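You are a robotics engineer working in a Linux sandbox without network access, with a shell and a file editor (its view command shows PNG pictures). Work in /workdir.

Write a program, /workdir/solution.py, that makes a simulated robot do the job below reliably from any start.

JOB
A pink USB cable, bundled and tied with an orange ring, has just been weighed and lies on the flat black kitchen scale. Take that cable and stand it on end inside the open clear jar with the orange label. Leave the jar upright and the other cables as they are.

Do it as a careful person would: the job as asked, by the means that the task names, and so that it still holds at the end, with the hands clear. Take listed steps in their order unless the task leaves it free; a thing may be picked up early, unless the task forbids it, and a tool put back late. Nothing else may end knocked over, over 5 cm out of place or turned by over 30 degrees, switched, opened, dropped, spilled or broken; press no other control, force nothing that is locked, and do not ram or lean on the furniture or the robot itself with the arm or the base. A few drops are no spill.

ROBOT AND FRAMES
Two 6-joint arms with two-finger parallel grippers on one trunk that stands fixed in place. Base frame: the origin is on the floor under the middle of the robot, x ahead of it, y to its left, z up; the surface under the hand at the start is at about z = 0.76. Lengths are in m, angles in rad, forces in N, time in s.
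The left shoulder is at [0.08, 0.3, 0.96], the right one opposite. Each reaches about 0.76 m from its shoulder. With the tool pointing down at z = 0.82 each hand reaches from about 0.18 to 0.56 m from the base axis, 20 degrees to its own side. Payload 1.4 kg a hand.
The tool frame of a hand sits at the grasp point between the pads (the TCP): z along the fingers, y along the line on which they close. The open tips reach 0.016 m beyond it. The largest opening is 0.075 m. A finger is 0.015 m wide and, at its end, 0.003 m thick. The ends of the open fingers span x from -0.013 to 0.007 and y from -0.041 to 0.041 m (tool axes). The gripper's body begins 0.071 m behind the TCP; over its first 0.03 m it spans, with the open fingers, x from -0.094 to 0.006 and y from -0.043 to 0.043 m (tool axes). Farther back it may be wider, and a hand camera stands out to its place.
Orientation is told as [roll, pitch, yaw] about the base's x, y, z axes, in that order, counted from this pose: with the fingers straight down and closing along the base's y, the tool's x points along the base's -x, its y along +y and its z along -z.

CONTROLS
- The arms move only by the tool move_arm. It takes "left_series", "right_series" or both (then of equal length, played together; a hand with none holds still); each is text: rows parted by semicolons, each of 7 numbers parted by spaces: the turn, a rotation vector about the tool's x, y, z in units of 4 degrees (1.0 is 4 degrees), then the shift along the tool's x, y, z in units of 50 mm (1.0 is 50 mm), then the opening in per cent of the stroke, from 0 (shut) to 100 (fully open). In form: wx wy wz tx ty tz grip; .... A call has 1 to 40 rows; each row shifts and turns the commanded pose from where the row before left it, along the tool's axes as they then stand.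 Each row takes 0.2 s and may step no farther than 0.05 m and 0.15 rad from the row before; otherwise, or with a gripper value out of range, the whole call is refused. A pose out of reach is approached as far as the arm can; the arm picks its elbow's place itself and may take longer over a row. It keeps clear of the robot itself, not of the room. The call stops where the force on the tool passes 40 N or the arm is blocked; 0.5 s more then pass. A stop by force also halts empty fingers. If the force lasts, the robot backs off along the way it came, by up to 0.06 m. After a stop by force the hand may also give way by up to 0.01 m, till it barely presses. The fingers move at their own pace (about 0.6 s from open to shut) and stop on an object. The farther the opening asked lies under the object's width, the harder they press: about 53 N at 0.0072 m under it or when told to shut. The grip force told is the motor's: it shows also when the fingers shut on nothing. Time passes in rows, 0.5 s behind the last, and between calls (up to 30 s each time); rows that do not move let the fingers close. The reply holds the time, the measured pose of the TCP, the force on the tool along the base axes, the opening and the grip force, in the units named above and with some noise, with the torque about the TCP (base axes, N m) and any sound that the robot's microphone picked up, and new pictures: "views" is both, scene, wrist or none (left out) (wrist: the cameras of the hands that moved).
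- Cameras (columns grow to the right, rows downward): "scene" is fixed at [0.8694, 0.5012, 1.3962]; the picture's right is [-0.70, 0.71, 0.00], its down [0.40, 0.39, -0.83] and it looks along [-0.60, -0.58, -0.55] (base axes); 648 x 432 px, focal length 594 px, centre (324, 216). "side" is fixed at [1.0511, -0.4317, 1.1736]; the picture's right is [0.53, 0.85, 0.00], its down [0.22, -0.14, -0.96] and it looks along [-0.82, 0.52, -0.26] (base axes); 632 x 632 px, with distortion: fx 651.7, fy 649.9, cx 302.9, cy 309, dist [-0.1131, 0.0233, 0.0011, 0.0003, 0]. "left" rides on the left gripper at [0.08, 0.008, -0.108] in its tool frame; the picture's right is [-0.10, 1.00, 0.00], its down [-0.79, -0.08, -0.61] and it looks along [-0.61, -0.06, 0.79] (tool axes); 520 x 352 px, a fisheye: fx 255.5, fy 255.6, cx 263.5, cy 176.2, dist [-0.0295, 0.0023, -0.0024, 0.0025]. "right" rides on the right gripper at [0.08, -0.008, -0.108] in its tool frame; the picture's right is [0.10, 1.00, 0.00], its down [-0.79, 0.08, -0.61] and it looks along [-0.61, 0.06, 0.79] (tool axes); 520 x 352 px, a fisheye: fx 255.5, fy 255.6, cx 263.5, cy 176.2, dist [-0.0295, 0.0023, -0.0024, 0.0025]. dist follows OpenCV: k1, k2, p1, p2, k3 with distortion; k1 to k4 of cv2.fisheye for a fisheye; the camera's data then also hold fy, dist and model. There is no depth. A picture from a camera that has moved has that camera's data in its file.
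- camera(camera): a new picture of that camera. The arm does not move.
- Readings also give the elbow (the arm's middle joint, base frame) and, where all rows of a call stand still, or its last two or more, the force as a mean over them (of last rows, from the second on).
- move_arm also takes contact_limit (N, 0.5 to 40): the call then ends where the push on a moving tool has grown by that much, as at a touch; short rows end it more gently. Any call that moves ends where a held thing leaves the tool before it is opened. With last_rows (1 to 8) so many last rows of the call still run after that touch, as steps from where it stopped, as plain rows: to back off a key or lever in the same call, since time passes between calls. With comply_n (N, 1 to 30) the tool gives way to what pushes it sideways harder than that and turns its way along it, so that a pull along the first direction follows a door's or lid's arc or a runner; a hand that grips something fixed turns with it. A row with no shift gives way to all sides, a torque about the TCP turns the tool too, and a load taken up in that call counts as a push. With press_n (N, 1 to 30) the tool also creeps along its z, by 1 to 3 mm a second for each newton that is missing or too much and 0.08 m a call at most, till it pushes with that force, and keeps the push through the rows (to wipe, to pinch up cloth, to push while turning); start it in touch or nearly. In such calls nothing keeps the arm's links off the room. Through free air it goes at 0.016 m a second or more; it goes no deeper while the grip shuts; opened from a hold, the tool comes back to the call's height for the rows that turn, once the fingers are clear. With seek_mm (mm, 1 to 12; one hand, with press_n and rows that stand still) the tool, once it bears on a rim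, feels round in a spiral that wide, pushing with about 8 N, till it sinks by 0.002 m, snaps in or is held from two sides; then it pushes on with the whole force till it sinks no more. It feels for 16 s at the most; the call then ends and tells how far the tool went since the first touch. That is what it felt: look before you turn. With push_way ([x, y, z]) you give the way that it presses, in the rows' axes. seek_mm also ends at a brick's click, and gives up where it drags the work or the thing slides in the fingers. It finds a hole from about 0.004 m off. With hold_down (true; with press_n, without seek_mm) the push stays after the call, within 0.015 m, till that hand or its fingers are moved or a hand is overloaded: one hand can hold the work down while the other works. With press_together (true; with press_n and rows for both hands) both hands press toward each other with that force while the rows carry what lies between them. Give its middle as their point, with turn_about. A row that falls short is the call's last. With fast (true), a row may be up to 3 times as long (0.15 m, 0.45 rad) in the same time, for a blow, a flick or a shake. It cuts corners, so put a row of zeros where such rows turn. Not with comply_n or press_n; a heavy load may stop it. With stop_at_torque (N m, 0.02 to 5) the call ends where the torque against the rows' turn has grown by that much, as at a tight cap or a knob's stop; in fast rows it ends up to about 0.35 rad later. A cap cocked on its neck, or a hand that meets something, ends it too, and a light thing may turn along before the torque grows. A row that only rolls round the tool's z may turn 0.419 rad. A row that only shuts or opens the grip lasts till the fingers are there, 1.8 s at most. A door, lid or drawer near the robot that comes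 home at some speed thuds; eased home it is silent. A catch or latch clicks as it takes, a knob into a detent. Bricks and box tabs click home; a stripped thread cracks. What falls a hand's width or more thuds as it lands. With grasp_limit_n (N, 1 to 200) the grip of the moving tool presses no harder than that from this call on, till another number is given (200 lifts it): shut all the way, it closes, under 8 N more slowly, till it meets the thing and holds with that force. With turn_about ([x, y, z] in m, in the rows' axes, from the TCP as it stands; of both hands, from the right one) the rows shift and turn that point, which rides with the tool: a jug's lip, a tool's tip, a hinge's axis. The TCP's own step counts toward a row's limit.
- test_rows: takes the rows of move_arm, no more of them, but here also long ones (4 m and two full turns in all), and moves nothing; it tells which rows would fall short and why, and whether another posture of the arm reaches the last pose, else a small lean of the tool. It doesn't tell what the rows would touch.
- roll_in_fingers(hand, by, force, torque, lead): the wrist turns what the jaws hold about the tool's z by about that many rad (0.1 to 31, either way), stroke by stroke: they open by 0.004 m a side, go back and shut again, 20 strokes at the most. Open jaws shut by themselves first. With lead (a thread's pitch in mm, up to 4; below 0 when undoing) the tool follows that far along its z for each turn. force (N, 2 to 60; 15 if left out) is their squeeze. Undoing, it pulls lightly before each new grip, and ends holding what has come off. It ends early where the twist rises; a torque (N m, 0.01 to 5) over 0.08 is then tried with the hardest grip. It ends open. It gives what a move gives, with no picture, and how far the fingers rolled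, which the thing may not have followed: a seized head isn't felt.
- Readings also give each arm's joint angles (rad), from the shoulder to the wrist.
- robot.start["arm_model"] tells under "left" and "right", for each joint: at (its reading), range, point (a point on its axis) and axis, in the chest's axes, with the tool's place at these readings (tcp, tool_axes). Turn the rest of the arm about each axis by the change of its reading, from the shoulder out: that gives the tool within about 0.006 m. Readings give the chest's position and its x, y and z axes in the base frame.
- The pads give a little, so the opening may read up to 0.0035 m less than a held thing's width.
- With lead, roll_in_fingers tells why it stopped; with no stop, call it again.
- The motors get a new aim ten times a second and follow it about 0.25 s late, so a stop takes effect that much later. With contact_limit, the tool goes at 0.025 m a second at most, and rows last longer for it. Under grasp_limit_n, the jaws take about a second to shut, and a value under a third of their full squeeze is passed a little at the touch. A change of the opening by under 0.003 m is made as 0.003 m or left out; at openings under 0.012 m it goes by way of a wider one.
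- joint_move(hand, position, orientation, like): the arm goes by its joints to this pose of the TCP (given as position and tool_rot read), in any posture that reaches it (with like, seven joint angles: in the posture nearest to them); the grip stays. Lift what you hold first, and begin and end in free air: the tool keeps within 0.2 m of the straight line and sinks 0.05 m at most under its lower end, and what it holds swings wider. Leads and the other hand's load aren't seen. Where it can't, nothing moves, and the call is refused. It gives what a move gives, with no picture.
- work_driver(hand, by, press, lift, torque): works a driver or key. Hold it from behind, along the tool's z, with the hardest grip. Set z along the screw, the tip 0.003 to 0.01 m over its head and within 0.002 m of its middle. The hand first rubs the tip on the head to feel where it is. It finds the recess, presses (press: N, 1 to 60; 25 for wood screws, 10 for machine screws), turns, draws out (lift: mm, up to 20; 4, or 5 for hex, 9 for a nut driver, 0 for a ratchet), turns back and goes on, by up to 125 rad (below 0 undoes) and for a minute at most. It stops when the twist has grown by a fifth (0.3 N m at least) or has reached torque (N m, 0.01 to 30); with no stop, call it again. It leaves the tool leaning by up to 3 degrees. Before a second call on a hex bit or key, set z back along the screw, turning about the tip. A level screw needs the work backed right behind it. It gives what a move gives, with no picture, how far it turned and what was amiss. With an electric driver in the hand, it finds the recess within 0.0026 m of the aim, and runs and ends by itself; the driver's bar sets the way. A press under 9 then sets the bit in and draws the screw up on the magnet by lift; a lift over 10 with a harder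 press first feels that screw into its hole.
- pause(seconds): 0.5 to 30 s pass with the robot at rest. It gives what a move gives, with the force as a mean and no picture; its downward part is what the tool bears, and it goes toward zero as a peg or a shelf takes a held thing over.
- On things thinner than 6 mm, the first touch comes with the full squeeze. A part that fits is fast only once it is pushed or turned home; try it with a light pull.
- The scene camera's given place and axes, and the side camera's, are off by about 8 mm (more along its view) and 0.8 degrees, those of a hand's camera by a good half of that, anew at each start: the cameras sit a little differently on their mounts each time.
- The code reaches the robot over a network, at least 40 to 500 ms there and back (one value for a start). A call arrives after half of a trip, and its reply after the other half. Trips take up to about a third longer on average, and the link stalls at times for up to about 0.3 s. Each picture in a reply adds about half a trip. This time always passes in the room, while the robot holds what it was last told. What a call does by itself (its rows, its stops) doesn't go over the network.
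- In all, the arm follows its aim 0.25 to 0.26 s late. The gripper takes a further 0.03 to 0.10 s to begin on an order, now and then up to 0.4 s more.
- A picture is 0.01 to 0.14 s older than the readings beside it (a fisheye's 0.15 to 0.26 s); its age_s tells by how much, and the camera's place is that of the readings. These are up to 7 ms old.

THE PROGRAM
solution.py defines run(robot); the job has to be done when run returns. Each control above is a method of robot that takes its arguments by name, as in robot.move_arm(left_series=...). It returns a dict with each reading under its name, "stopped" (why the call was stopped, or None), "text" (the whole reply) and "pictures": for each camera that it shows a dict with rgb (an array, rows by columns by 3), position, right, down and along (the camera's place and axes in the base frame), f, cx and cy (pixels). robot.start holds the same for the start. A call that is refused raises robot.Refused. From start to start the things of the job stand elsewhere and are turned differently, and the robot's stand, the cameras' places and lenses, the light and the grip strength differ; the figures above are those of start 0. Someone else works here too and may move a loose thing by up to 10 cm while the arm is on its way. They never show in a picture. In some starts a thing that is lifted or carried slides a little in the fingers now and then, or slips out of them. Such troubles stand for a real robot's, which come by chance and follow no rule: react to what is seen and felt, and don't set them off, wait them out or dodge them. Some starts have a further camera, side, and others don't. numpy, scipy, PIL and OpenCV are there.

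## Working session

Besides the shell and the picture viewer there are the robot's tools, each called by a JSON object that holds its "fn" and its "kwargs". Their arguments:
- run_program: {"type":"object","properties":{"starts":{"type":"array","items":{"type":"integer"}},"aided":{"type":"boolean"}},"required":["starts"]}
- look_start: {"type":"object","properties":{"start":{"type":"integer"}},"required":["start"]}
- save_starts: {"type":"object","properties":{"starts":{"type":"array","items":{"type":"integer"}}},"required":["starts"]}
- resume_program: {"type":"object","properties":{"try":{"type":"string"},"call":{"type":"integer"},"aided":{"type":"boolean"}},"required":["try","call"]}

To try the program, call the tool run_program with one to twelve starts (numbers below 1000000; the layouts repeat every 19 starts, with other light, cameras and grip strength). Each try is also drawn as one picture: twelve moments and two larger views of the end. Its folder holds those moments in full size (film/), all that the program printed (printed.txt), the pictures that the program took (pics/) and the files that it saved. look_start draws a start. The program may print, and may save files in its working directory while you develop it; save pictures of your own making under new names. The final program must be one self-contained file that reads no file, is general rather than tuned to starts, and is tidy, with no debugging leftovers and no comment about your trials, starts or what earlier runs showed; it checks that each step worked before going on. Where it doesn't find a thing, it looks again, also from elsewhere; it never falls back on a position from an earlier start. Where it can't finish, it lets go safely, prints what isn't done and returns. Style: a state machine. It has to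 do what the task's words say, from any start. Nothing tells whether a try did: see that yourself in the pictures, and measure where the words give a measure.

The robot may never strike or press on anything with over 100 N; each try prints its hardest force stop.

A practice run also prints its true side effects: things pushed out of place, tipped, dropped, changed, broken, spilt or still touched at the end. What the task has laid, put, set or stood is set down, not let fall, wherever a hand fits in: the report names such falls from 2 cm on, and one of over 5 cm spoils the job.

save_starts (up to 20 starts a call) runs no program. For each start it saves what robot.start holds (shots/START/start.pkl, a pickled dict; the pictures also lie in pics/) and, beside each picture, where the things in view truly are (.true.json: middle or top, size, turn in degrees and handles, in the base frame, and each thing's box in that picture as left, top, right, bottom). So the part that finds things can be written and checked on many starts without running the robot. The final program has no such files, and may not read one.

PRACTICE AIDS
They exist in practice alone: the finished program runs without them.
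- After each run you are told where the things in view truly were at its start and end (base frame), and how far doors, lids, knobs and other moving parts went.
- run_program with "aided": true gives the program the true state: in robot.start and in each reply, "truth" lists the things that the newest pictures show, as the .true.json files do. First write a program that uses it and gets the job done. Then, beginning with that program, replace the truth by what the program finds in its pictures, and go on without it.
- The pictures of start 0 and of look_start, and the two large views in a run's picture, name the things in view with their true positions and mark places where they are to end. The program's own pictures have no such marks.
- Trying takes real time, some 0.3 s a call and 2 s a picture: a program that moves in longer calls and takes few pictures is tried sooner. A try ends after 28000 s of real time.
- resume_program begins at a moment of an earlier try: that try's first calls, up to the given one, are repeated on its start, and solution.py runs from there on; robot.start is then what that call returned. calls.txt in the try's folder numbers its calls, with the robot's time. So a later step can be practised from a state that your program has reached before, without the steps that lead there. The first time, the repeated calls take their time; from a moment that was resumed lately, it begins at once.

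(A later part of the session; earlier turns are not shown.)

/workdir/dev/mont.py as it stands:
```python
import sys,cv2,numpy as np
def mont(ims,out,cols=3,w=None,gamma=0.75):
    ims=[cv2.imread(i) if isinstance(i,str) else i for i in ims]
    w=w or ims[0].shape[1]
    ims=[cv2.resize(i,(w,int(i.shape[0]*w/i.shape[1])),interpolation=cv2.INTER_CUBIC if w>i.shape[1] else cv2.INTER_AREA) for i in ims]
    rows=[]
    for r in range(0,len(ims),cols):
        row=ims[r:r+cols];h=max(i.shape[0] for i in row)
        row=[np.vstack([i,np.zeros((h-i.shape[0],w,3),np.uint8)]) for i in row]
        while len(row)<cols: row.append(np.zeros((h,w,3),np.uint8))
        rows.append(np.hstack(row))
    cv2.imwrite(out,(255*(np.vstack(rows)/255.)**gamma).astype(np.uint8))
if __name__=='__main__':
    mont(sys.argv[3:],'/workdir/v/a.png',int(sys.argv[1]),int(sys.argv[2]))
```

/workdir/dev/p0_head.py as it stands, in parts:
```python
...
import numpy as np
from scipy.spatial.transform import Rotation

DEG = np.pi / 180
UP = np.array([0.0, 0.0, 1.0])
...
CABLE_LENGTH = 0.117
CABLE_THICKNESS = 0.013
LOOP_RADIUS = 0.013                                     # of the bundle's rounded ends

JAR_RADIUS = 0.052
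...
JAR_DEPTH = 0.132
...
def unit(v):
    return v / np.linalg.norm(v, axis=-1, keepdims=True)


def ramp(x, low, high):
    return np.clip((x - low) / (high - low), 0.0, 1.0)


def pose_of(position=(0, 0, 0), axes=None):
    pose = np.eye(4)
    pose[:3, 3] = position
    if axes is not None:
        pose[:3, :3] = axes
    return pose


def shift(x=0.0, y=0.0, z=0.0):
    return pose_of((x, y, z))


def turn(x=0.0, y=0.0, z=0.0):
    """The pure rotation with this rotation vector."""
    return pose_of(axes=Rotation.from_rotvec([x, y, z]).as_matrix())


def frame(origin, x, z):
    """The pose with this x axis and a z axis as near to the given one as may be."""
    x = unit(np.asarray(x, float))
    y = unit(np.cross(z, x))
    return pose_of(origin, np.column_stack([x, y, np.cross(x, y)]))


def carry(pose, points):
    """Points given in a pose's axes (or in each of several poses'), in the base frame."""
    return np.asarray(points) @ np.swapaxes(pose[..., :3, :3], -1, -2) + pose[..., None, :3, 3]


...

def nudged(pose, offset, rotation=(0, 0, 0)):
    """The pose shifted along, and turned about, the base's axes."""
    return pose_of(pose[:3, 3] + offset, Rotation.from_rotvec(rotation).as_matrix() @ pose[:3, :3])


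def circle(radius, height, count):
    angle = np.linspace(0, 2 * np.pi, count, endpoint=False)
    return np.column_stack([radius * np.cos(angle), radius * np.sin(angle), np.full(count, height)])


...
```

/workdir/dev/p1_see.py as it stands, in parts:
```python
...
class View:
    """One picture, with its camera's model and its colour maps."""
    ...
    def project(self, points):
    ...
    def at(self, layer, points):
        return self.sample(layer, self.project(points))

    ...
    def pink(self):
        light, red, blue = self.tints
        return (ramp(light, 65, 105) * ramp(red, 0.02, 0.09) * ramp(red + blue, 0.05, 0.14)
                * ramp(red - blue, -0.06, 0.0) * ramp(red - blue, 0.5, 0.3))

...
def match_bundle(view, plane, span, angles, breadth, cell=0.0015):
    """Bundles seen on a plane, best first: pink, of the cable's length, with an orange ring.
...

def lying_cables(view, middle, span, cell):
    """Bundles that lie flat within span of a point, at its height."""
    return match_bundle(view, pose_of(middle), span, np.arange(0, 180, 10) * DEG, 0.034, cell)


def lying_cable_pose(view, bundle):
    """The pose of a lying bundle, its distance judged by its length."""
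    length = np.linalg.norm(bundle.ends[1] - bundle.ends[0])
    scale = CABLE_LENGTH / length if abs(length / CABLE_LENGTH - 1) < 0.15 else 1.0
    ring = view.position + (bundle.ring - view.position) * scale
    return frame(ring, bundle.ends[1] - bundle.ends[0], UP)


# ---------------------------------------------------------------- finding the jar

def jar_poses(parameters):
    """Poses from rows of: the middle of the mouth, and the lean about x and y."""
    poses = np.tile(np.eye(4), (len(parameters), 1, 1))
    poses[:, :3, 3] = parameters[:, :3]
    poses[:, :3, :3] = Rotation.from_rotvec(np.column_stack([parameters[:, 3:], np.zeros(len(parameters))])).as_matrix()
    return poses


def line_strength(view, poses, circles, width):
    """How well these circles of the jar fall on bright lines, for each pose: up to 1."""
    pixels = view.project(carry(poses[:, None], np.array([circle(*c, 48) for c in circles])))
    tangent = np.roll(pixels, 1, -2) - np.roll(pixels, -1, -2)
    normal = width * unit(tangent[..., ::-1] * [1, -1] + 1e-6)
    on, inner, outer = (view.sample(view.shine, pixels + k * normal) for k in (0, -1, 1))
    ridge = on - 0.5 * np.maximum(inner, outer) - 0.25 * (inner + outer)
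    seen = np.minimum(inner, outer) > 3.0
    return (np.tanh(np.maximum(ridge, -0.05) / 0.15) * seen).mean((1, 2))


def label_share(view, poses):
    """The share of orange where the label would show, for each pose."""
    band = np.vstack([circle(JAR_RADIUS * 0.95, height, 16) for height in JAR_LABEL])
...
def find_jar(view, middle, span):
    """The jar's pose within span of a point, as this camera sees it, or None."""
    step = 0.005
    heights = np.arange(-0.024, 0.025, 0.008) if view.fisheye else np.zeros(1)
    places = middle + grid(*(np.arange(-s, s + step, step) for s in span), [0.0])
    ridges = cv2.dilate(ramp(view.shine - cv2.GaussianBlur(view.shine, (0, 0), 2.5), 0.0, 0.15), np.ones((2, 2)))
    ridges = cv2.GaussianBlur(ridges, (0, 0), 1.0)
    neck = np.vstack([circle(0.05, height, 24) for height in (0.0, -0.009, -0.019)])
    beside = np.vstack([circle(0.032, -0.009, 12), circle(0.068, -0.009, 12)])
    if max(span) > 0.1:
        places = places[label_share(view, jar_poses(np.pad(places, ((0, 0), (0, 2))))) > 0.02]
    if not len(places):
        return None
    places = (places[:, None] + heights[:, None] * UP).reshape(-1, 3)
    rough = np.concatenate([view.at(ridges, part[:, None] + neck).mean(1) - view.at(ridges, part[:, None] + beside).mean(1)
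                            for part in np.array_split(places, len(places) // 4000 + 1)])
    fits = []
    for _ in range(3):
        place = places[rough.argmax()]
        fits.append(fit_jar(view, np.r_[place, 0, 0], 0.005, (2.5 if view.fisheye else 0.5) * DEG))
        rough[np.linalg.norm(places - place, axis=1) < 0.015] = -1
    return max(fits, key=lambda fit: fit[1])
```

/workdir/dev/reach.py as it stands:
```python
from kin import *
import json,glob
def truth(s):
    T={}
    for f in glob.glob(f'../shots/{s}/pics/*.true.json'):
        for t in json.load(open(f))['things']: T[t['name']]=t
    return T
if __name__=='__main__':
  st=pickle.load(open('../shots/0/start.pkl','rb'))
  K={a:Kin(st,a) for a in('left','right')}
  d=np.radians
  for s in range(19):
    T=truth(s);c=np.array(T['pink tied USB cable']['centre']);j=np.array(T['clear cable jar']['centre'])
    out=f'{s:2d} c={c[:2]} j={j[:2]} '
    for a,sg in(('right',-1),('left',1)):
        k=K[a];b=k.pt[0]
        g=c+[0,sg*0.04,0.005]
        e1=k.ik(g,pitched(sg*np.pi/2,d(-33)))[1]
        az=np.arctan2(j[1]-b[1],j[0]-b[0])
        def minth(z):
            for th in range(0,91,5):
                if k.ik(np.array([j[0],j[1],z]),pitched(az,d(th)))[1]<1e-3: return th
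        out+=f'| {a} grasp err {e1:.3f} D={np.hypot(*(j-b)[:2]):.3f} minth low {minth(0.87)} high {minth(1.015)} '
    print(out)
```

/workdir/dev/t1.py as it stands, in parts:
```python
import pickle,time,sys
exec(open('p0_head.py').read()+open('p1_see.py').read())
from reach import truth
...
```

View /workdir/v/a.png

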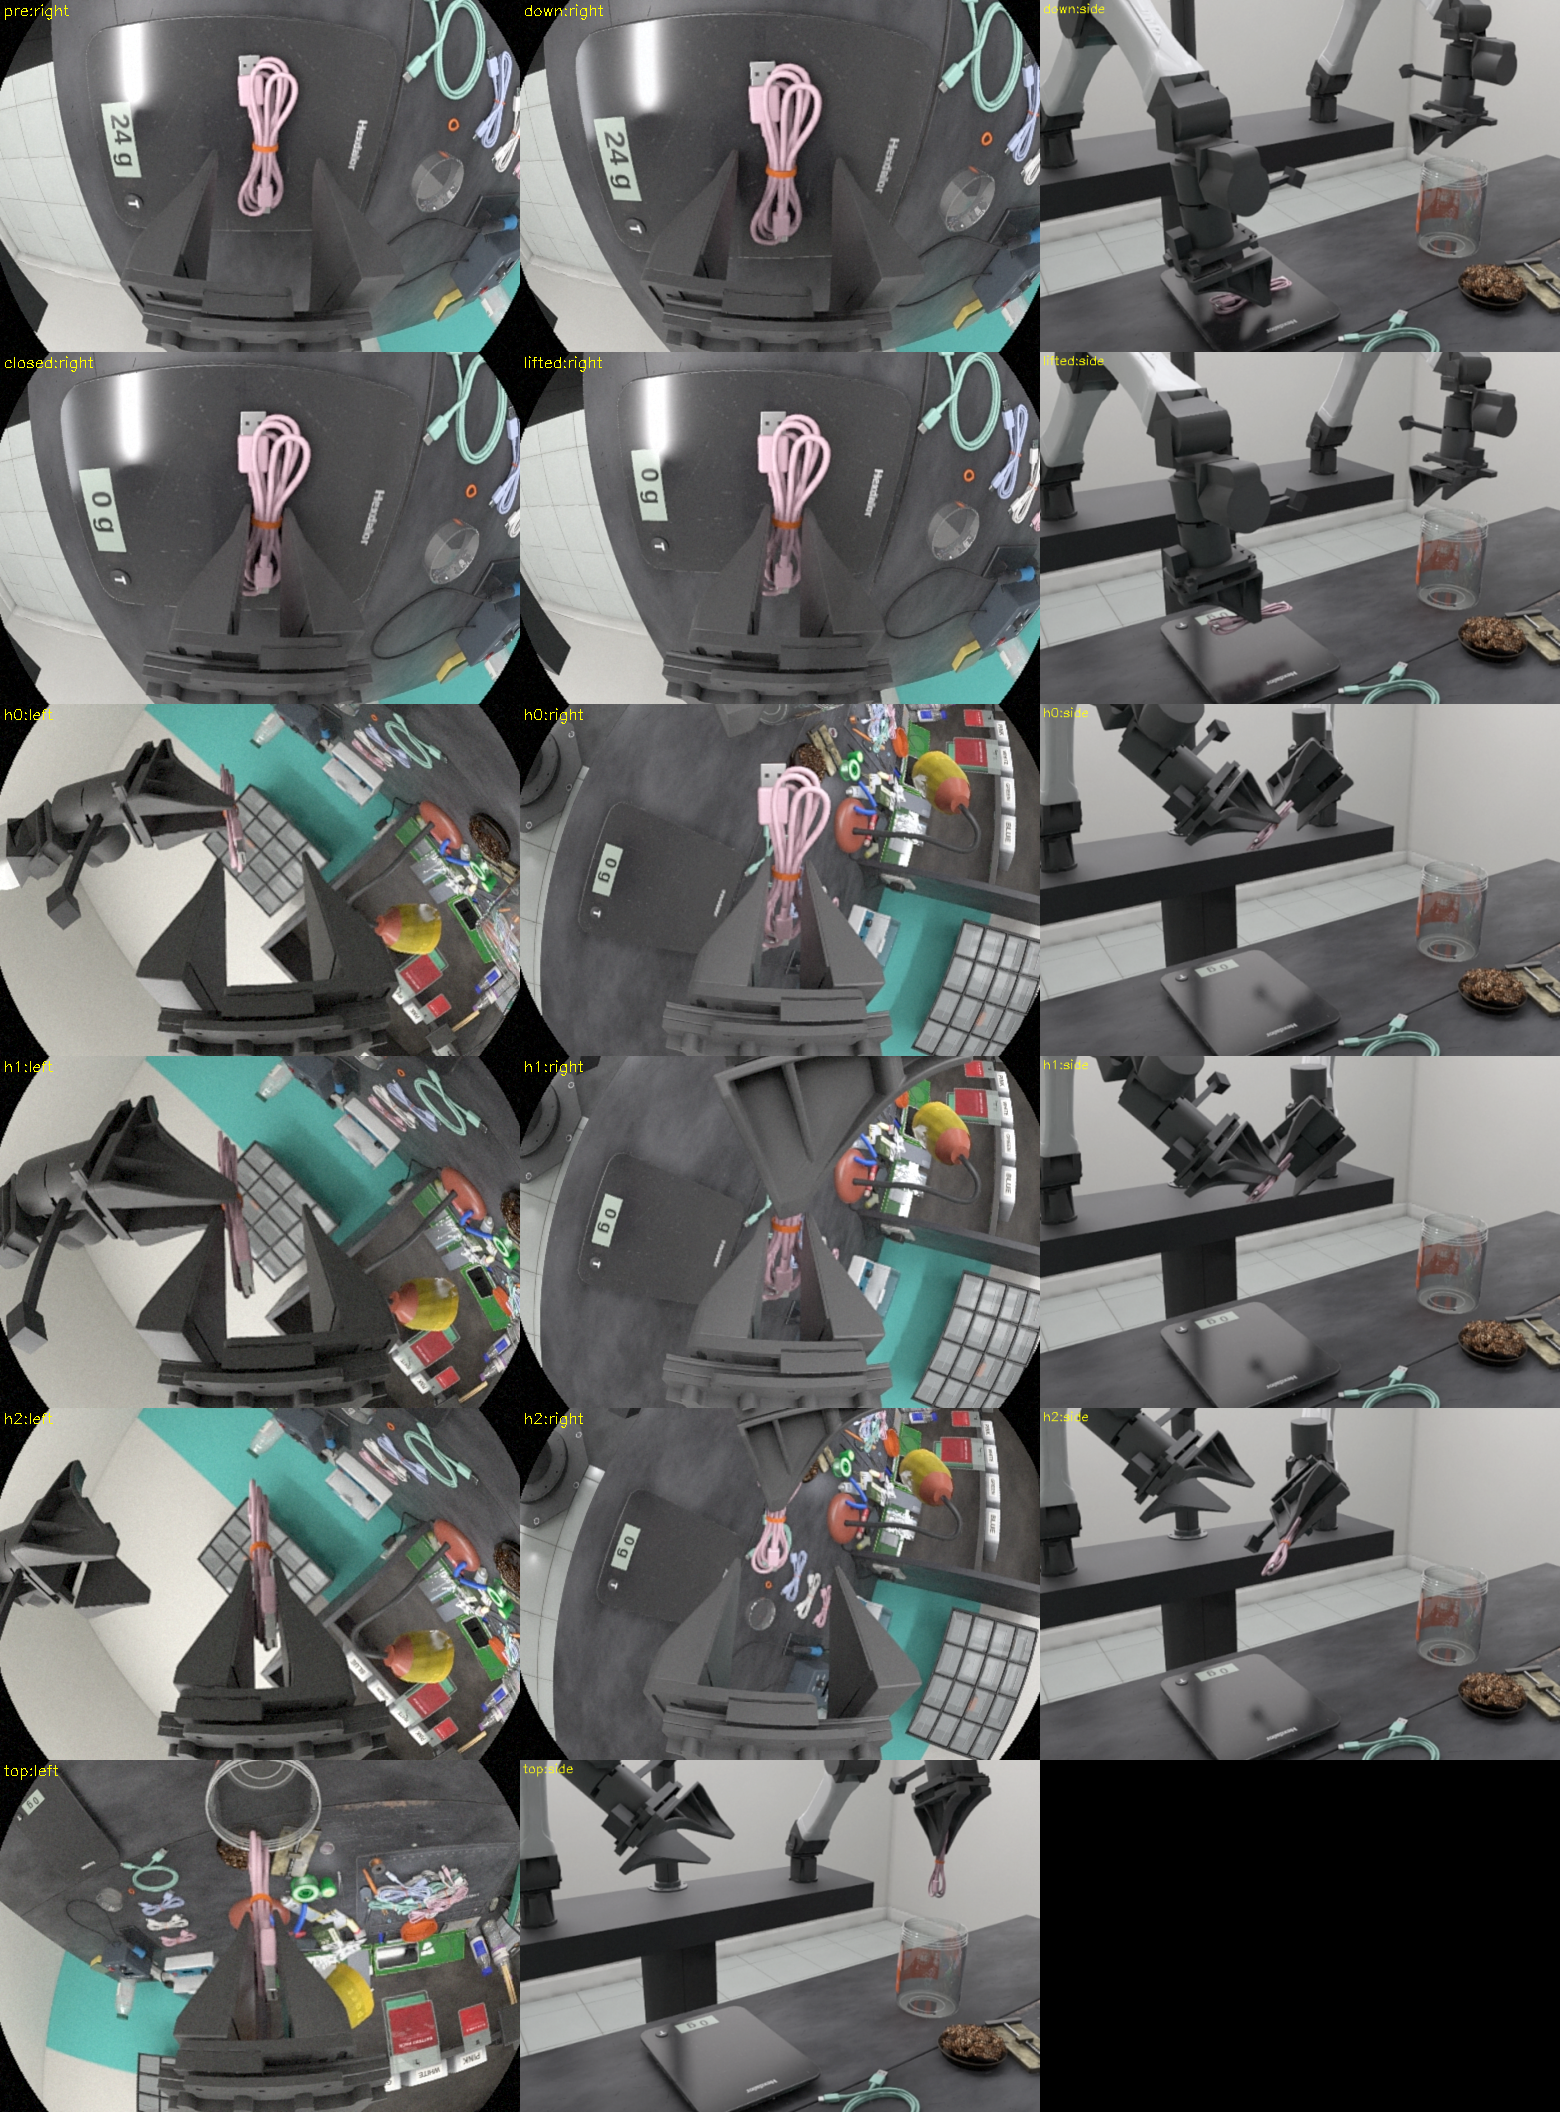

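```bash
cd /workdir/dev && python3 - <<'E'
s=open('p0_head.py').read()
s=s.replace("from scipy.spatial.transform import Rotation\n","from scipy.optimize import least_squares\nfrom scipy.spatial.transform import Rotation\n")
s=s.replace("CABLE_THICKNESS = 0.013\n","CABLE_BREADTH = 0.034\nCABLE_THICKNESS = 0.013\n")
s=s.replace('''def nudged(pose, offset, rotation=(0, 0, 0)):
    """The pose shifted along, and turned about, the base's axes."""
    return pose_of(pose[:3, 3] + offset, Rotation.from_rotvec(rotation).as_matrix() @ pose[:3, :3])
''','''def nudged(pose, offset):
    """The pose shifted along the base's axes."""
    return pose_of(offset) @ pose


def pivoted(pose, pivot, rotation):
    """The pose turned about a point by a rotation vector, both in the base frame."""
    return pose_of(pivot) @ turn(*rotation) @ pose_of(-pivot) @ pose
''')
open('p0_head.py','w').write(s)
s=open('p1_see.py').read()
a=s.index('def lying_cables');b=s.index('# ---------------------------------------------------------------- finding the jar')
s=s[:a]+'''def lying_cables(view, middle, span, cell):
    """The cables that lie flat within span of a point, at about its height: poses and scores."""
    bundles = match_bundle(view, pose_of(middle), span, np.arange(0, 180, 10) * DEG, CABLE_BREADTH, cell)
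    return [(frame(b.ring, b.ends[1] - b.ends[0], UP), b.score) for b in bundles]


def sight_cable(view, expected, pivot, slack):
    """The pose of a cable that is nearly where expected, seen from any side, or None.

    Its length in the picture tells its distance.  What the picture leaves
    open follows from slack: how far it may have shifted, and turned about pivot.
    """
    plane = frame(expected[:3, 3], expected[:3, 0], view.position - expected[:3, 3])
    breadth = np.hypot(*(plane[:3, 1] @ expected[:3, 1:3] * [CABLE_BREADTH, CABLE_THICKNESS]))
    bundles = match_bundle(view, plane, (0.04, 0.04), np.arange(-24, 25, 4) * DEG, breadth, 0.001)
    if not bundles:
        return None
    seen = unit(np.vstack([bundles[0].ring, bundles[0].ends]) - view.position)
    weights = np.linalg.norm(plane[:3, 3] - view.position) / np.array([[0.005], [0.002], [0.002]])
    ways = np.array([[-1.0], [1.0]])

    def moved(change):
        return nudged(pivoted(expected, pivot, change[3:] * slack[1]), change[:3] * slack[0])

    def misfit(change):
        ring, axis = moved(change)[:3, [3, 0]].T
        loops = ring + ways * axis * (CABLE_LENGTH / 2 - LOOP_RADIUS)
        rays = unit(loops - view.position)
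        outline = loops + ways * LOOP_RADIUS * unit(axis - rays * (rays @ axis)[:, None])
        return np.r_[((unit(np.vstack([ring, outline]) - view.position) - seen) * weights).ravel(), change]

    fit = least_squares(misfit, np.zeros(6))
    return moved(fit.x) if fit.cost < 15 else None


'''+s[b:]
open('p1_see.py','w').write(s)
E
cat > t2.py <<'E'
import pickle,time,sys
exec(open('p0_head.py').read()+open('p1_see.py').read())
from mont import mont
np.set_printoptions(precision=4,suppress=True,linewidth=170)
CAM={'left':(np.array([0.08,0.008,-0.108]),np.array([[-0.10,1,0],[-0.79,-0.08,-0.61],[-0.61,-0.06,0.79]]).T),'right':(np.array([0.08,-0.008,-0.108]),np.array([[0.10,1,0],[-0.79,0.08,-0.61],[-0.61,0.06,0.79]]).T)}
def tool(V,c):
    return pose_of(V.position,V.axes)@np.linalg.inv(pose_of(CAM[c][0],Rotation.from_matrix(CAM[c][1]).as_matrix()))
def draw(V,P,col):
    im=V.im
    for p in V.project(carry(P,[[x,0,0] for x in(-.0585,0,.0585)])): cv2.circle(im,tuple(int(v) for v in p),3,col,1)
L={(t,c):o for r in('003','004') for t,c,o in pickle.load(open(f'../runs/{r}_start0/log.pkl','rb'))}
b=25*DEG;E=frame(np.array([np.sin(b),0,np.cos(b)])*0.03,[np.sin(b),0,np.cos(b)],[0,1,0]);W=turn(y=5*DEG)@frame([0,0,0.008],[1,0,0],[0,0,-1])
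ims=[]
for t,c,G in [('pre','right',shift(z=.02)@W),('down','right',W),('closed','right',W),('lifted','right',W),('h0','right',W),('h0','left',shift(z=.07)@E),('h1','left',E),('h2','left',E),('top','left',E),('low','left',E),('down','left',E),('open','left',E)]:
    V=View(L[t,c]['pictures'][c]);T=tool(V,c);V.im=V.rgb.astype(np.uint8)[:,:,::-1].copy()
    ex=T@G;t0=time.time()
    P=sight_cable(V,ex,ex[:3,3],(0.01,5*DEG))
    plane = frame(ex[:3, 3], ex[:3, 0], V.position - ex[:3, 3]);br=np.hypot(*(plane[:3, 1] @ ex[:3, 1:3] * [CABLE_BREADTH, CABLE_THICKNESS]))
    B=match_bundle(V, plane, (0.04, 0.04), np.arange(-24, 25, 4) * DEG, br, 0.001)
    draw(V,ex,(255,0,0))
    if B:
        for p in V.project(np.vstack([B[0].ring,B[0].ends])): cv2.drawMarker(V.im,tuple(int(v) for v in p),(0,255,255),0,7)
        print(t,c,round(B[0].score,2),np.linalg.norm(B[0].ends-B[0].ring,axis=1),end=' ')
    if P is not None:
        draw(V,P,(0,255,0));H=np.linalg.inv(T)@P;print(H[:3,3],H[:3,0],round(time.time()-t0,2),end='')
    print()
    ims+= [V.im[0:270,160:380],cv2.cvtColor((V.pink[0:270,160:380]*255).astype(np.uint8),cv2.COLOR_GRAY2BGR)]
mont(ims,'/workdir/v/a.png',6,300)
E
python3 t2.py
```

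```text
pre right 1.07 [0.0683 0.0597] [-0.0022  0.0002  0.0261] [ 0.9962 -0.0352 -0.0799] 0.17
down right 1.05 [0.0755 0.0666] [-0.0006 -0.0018  0.0004] [ 0.9977 -0.032  -0.0602] 0.16
closed right 0.88 [0.0752 0.0665] [0.0002 0.0016 0.0003] [ 0.9978 -0.0319 -0.0587] 0.16
lifted right 0.92 [0.0762 0.0666] [ 0.0003  0.0014 -0.0001] [ 0.9981 -0.027  -0.0562] 0.16
h0 right 0.98 [0.0775 0.0655] [0.0002 0.0011 0.0001] [ 0.9985  0.0007 -0.0551] 0.16
h0 left 0.5 [0.0558 0.0599] [ 0.0016 -0.027   0.0915] [ 0.3876 -0.1474  0.91  ] 0.17
h1 left 0.33 [0.0548 0.0525] [ 0.0082 -0.019   0.0351] [ 0.3398 -0.1613  0.9266] 0.17
h2 left 0.84 [0.0435 0.0576] [ 0.0049 -0.0025  0.0419] [ 0.3157 -0.0491  0.9476] 0.17
top left 0.95 [0.0455 0.0606] [ 0.0066 -0.001   0.0399] [ 0.3421 -0.0449  0.9386] 0.17
low left 0.86 [0.0537 0.0606] [ 0.007  -0.001   0.0315] [ 0.3863 -0.0322  0.9218] 0.17
down left 0.77 [0.0614 0.0347] [-0.0057 -0.0012  0.0275] [ 0.2982 -0.0955  0.9497] 0.17
open left 0.83 [0.0495 0.0455] [-0.0085 -0.0018  0.0303] [ 0.3135 -0.0093  0.9495] 0.16
```

View /workdir/v/a.png

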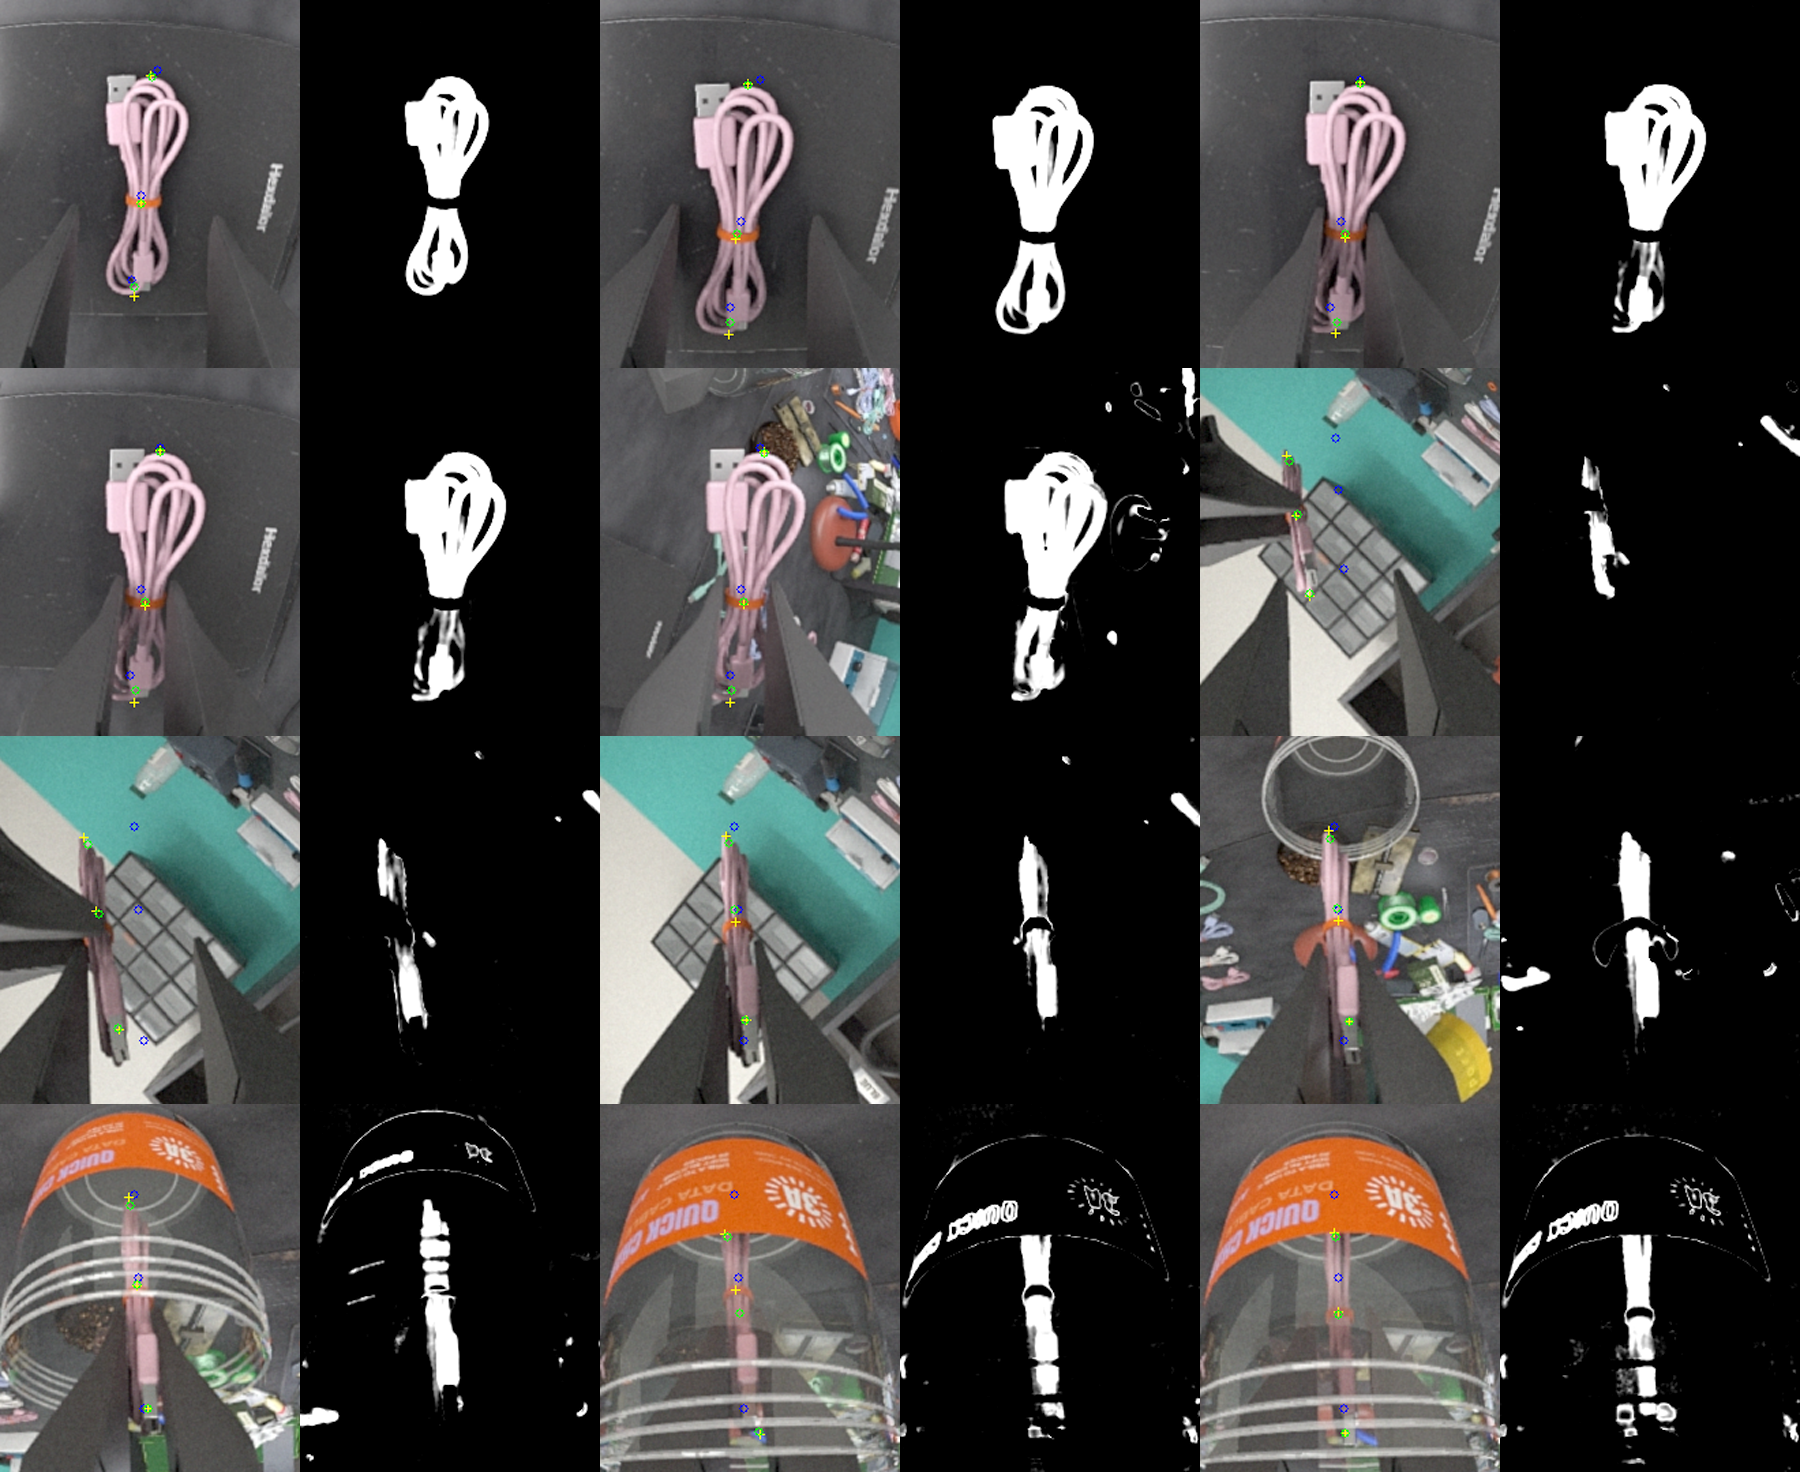

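```bash
cd /workdir/dev && cat > t3.py <<'E'
import pickle,time,sys
exec(open('p0_head.py').read()+open('p1_see.py').read())
from mont import mont
L={(t,c):o for r in('003','004') for t,c,o in pickle.load(open(f'../runs/{r}_start0/log.pkl','rb'))}
ims=[]
for t,c in [('h0','left'),('h1','left'),('h2','left'),('top','left'),('closed','right'),('h1','right')]:
    V=View(L[t,c]['pictures'][c]);light,red,blue=V.tints
    p2=(ramp(light, 25, 45) * ramp(red, 0.04, 0.11) * ramp(red + blue, 0.05, 0.14)* ramp(red - blue, -0.06, 0.0) * ramp(red - blue, 0.5, 0.3))
    cr=lambda a:a[50:270,180:340]
    g=lambda a:cv2.cvtColor((np.clip(cr(a),0,1)*255).astype(np.uint8),cv2.COLOR_GRAY2BGR)
    ims+=[cr(V.rgb.astype(np.uint8)[:,:,::-1]),g(red*3+0.3),g(p2)]
    if t=='h1' and c=='left': print(V.rgb[215:240:3,236:256:2].astype(int).transpose(2,0,1))
mont(ims,'/workdir/v/a.png',6,300)
E
python3 t3.py
```

```text
[[[ 57  33  88 113 111 110 114  91  91 207]
  [ 55  21  55 117 108 109 111 102 111 222]
  [ 54  30  49 110 107 109 110 107 119 224]
  [ 56  32  30 104 112 115 114 114 104 211]
  [ 54  39  32 102 119 113 113 116  90 199]
  [ 46  38  33  77 122 126  87  85 114 187]
  [183  35  33  42 103 127 114  41 117 162]
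  [222 202 181 115  73 129 124  62  79 135]
  [221 216 225 182  66  77  84 181 217 222]]

 [[ 43  25  83 113 113 113 114  88  87 200]
  [ 43  15  53 118 111 110 112 103 106 219]
  [ 43  20  45 110 108 110 114 111 121 219]
  [ 48  24  23 104 117 114 113 115 103 208]
  [ 44  30  25  98 121 112 110 116  91 193]
  [ 37  29  22  74 121 121  84  83 113 186]
  [179  32  26  37 100 125 115  42 114 159]
  [221 196 179 112  72 126 125  62  76 134]
  [217 216 222 180  60  71  78 177 214 219]]

 [[ 46  27  84 108 105 102 111  85  82 191]
  [ 41  16  49 110 104 104 104  98 102 208]
  [ 48  23  45 106 104 105 105 103 111 211]
  [ 46  24  25  97 106 109 107 108  97 196]
  [ 46  32  26  97 117 105 105 109  84 188]
  [ 37  30  24  73 112 116  80  79 108 177]
  [172  30  24  38  96 116 108  37 107 153]
  [210 187 170 107  65 120 115  57  71 126]
  [207 205 212 172  57  67  72 170 206 207]]]
```

View /workdir/v/a.png

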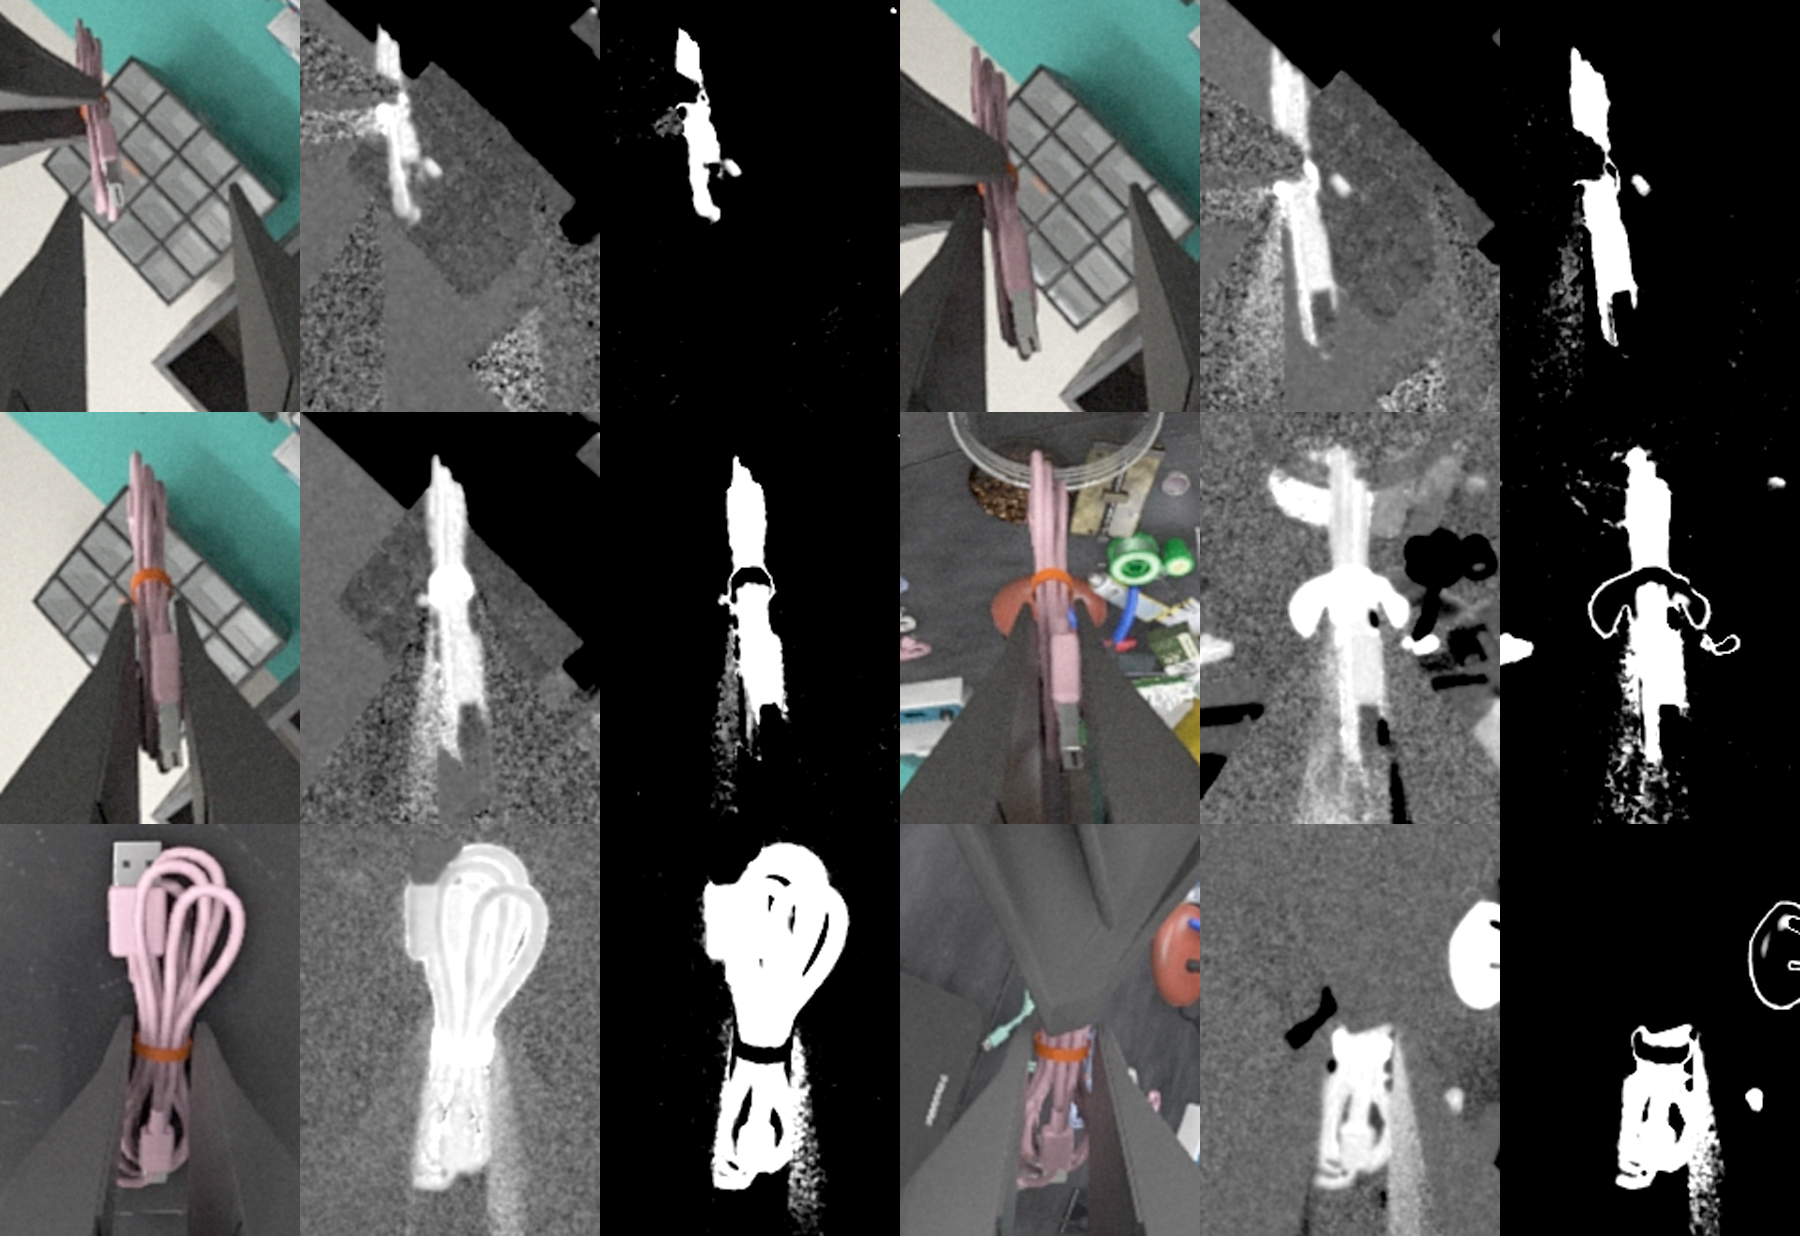

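```bash
cd /workdir/dev && python3 - <<'E'
s=open('p1_see.py').read()
s=s.replace('''        return (ramp(light, 65, 105) * ramp(red, 0.02, 0.09) * ramp(red + blue, 0.05, 0.14)
                * ramp(red - blue, -0.06, 0.0) * ramp(red - blue, 0.5, 0.3))''','''        grain = 3.5 / (light + 1)
        return (ramp(light, 28, 48) * ramp(red - grain, 0.0, 0.06) * ramp(red + blue - grain, 0.03, 0.12)
                * ramp(red - blue, -0.06, 0.0) * ramp(red - blue, 0.5, 0.3))''')
a=s.index('def sight_cable');b=s.index('# ---------------------------------------------------------------- finding the jar')
s=s[:a]+'''def sight_cable(view, expected, slack, pivot=None):
    """The pose of a cable that is nearly where expected, seen from any side, or None.

    Its length in the picture tells its distance.  What the picture leaves open
    follows from slack: how far it may have shifted and turned.  A pivot is the
    point where fingers hold it; they hide its first end.
    """
    plane = frame(expected[:3, 3], expected[:3, 0], view.position - expected[:3, 3])
    section = plane[:3, 1:3].T @ expected[:3, 1:3] * [CABLE_BREADTH, CABLE_THICKNESS]
    breadth, depth = np.linalg.norm(section, axis=1)
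    bundles = match_bundle(view, plane, (0.045, 0.045), np.arange(-24, 25, 4) * DEG, breadth, 0.001)
    if not bundles:
        return None
    seen = unit(np.vstack([bundles[0].ring, bundles[0].ends]) - view.position)
    doubt = np.array([[0.12 * depth], [0.002 if pivot is None else 0.008], [0.002]])
    weights = np.linalg.norm(plane[:3, 3] - view.position) / doubt
    pivot = expected[:3, 3] if pivot is None else pivot
    ways, rounding = np.array([[-1.0], [1.0]]), 0.35 * depth

    def moved(change):
        return nudged(pivoted(expected, pivot, change[3:] * slack[1]), change[:3] * slack[0])

    def misfit(change):
        ring, axis = moved(change)[:3, [3, 0]].T
        loops = ring + ways * axis * (CABLE_LENGTH / 2 - rounding)
        rays = unit(loops - view.position)
        outline = loops + ways * rounding * unit(axis - rays * (rays @ axis)[:, None])
        marks = np.vstack([ring + 0.004 * plane[:3, 2], outline])
        return np.r_[((unit(marks - view.position) - seen) * weights).ravel(), change]

    fit = least_squares(misfit, np.zeros(6))
    return moved(fit.x) if fit.cost < 15 else None


'''+s[b:]
s=s.replace('''    return max(fits, key=lambda fit: fit[1])
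''','''    pose, score = max(fits, key=lambda fit: fit[1])
    return (pose, score) if score > 0.25 else None


def standing_share(view, jar):
    """How much of the best line from the jar's floor up to its neck looks pink."""
    feet = np.vstack([circle(0.0, -JAR_DEPTH, 1), circle(0.015, -JAR_DEPTH, 6), circle(0.03, -JAR_DEPTH, 12)])
    tops = np.vstack([circle(0.0, -0.02, 1), circle(0.02, -0.02, 12), circle(0.04, -0.025, 30)])
    lines = np.linspace(feet[:, None], tops[None], 24)
    return view.at(view.pink, carry(jar, lines)).mean(0).max()


def agreed(finds):
    """The pose on which several cameras' finds (pose and score) agree best, or None."""
    if not finds:
        return None
    places = np.array([pose[:3, 3] for pose, _ in finds])
    scores = np.array([score for _, score in finds])
    near = np.linalg.norm(places[:, None, :2] - places[:, :2], axis=-1) < 0.06
    best = np.argmax(near @ scores + 0.5 * scores)
    return pose_of(np.median(places[near[best]], 0), finds[best][0][:3, :3])
''')
open('p1_see.py','w').write(s)
s=open('p0_head.py').read()
s=s.replace("LOOP_RADIUS = 0.013                                     # of the bundle's rounded ends\n","")
open('p0_head.py','w').write(s)
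s=open('t2.py').read()
s=s.replace("turn(y=5*DEG)","turn(y=-5*DEG)").replace("sight_cable(V,ex,ex[:3,3],(0.01,5*DEG))","sight_cable(V,ex,(0.015,5*DEG),T[:3,3] if t in('h2','top','low') else None)").replace(",('down','left',E),('open','left',E)","")
open('t2.py','w').write(s)
E
python3 t2.py; python3 t1.py
```

```text
pre right 1.06 [0.0575 0.0585] [-0.0031  0.0002  0.0313] [ 0.9954 -0.0149  0.0945] 0.15
down right 1.07 [0.0624 0.0625] [-0.0021 -0.0019  0.0045] [ 0.9938 -0.0086  0.1104] 0.14
closed right 1.07 [0.0614 0.0625] [-0.0011  0.0022  0.0046] [ 0.9945 -0.0164  0.1033] 0.13
lifted right 1.07 [0.0624 0.0625] [-0.0011  0.0019  0.0044] [ 0.9938 -0.0111  0.1104] 0.13
h0 right 1.05 [0.0613 0.0626] [-0.001   0.0039  0.0044] [ 0.9942 -0.031   0.1026] 0.13
h0 left 0.56 [0.0558 0.0599] [-0.0001 -0.0274  0.0942] [ 0.4093 -0.1371  0.902 ] 0.13
h1 left 0.49 [0.0568 0.0575] [ 0.0056 -0.0185  0.0296] [ 0.412  -0.1332  0.9014] 0.13
h2 left 0.97 [0.0484 0.0576] [ 0.0027 -0.0024  0.0331] [ 0.4002 -0.0228  0.9162] 0.13
top left 0.99 [0.0585 0.0626] [ 0.0074 -0.0009  0.0238] [ 0.4253 -0.0137  0.9049] 0.13
low left 0.93 [0.0595 0.0605] [ 0.0071 -0.0016  0.0247] [ 0.4173 -0.0048  0.9088] 0.13Traceback (most recent call last):
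  File "/workdir/dev/t1.py", line 11, in <module>
    ce=np.linalg.norm(B[0].ring[:2]-c[:2]) if B else 9;cs=B[0].score if B else 0;c2=B[1].score if len(B)>1 else 0
                      ^^^^^^^^^
AttributeError: 'tuple' object has no attribute 'ring'
```

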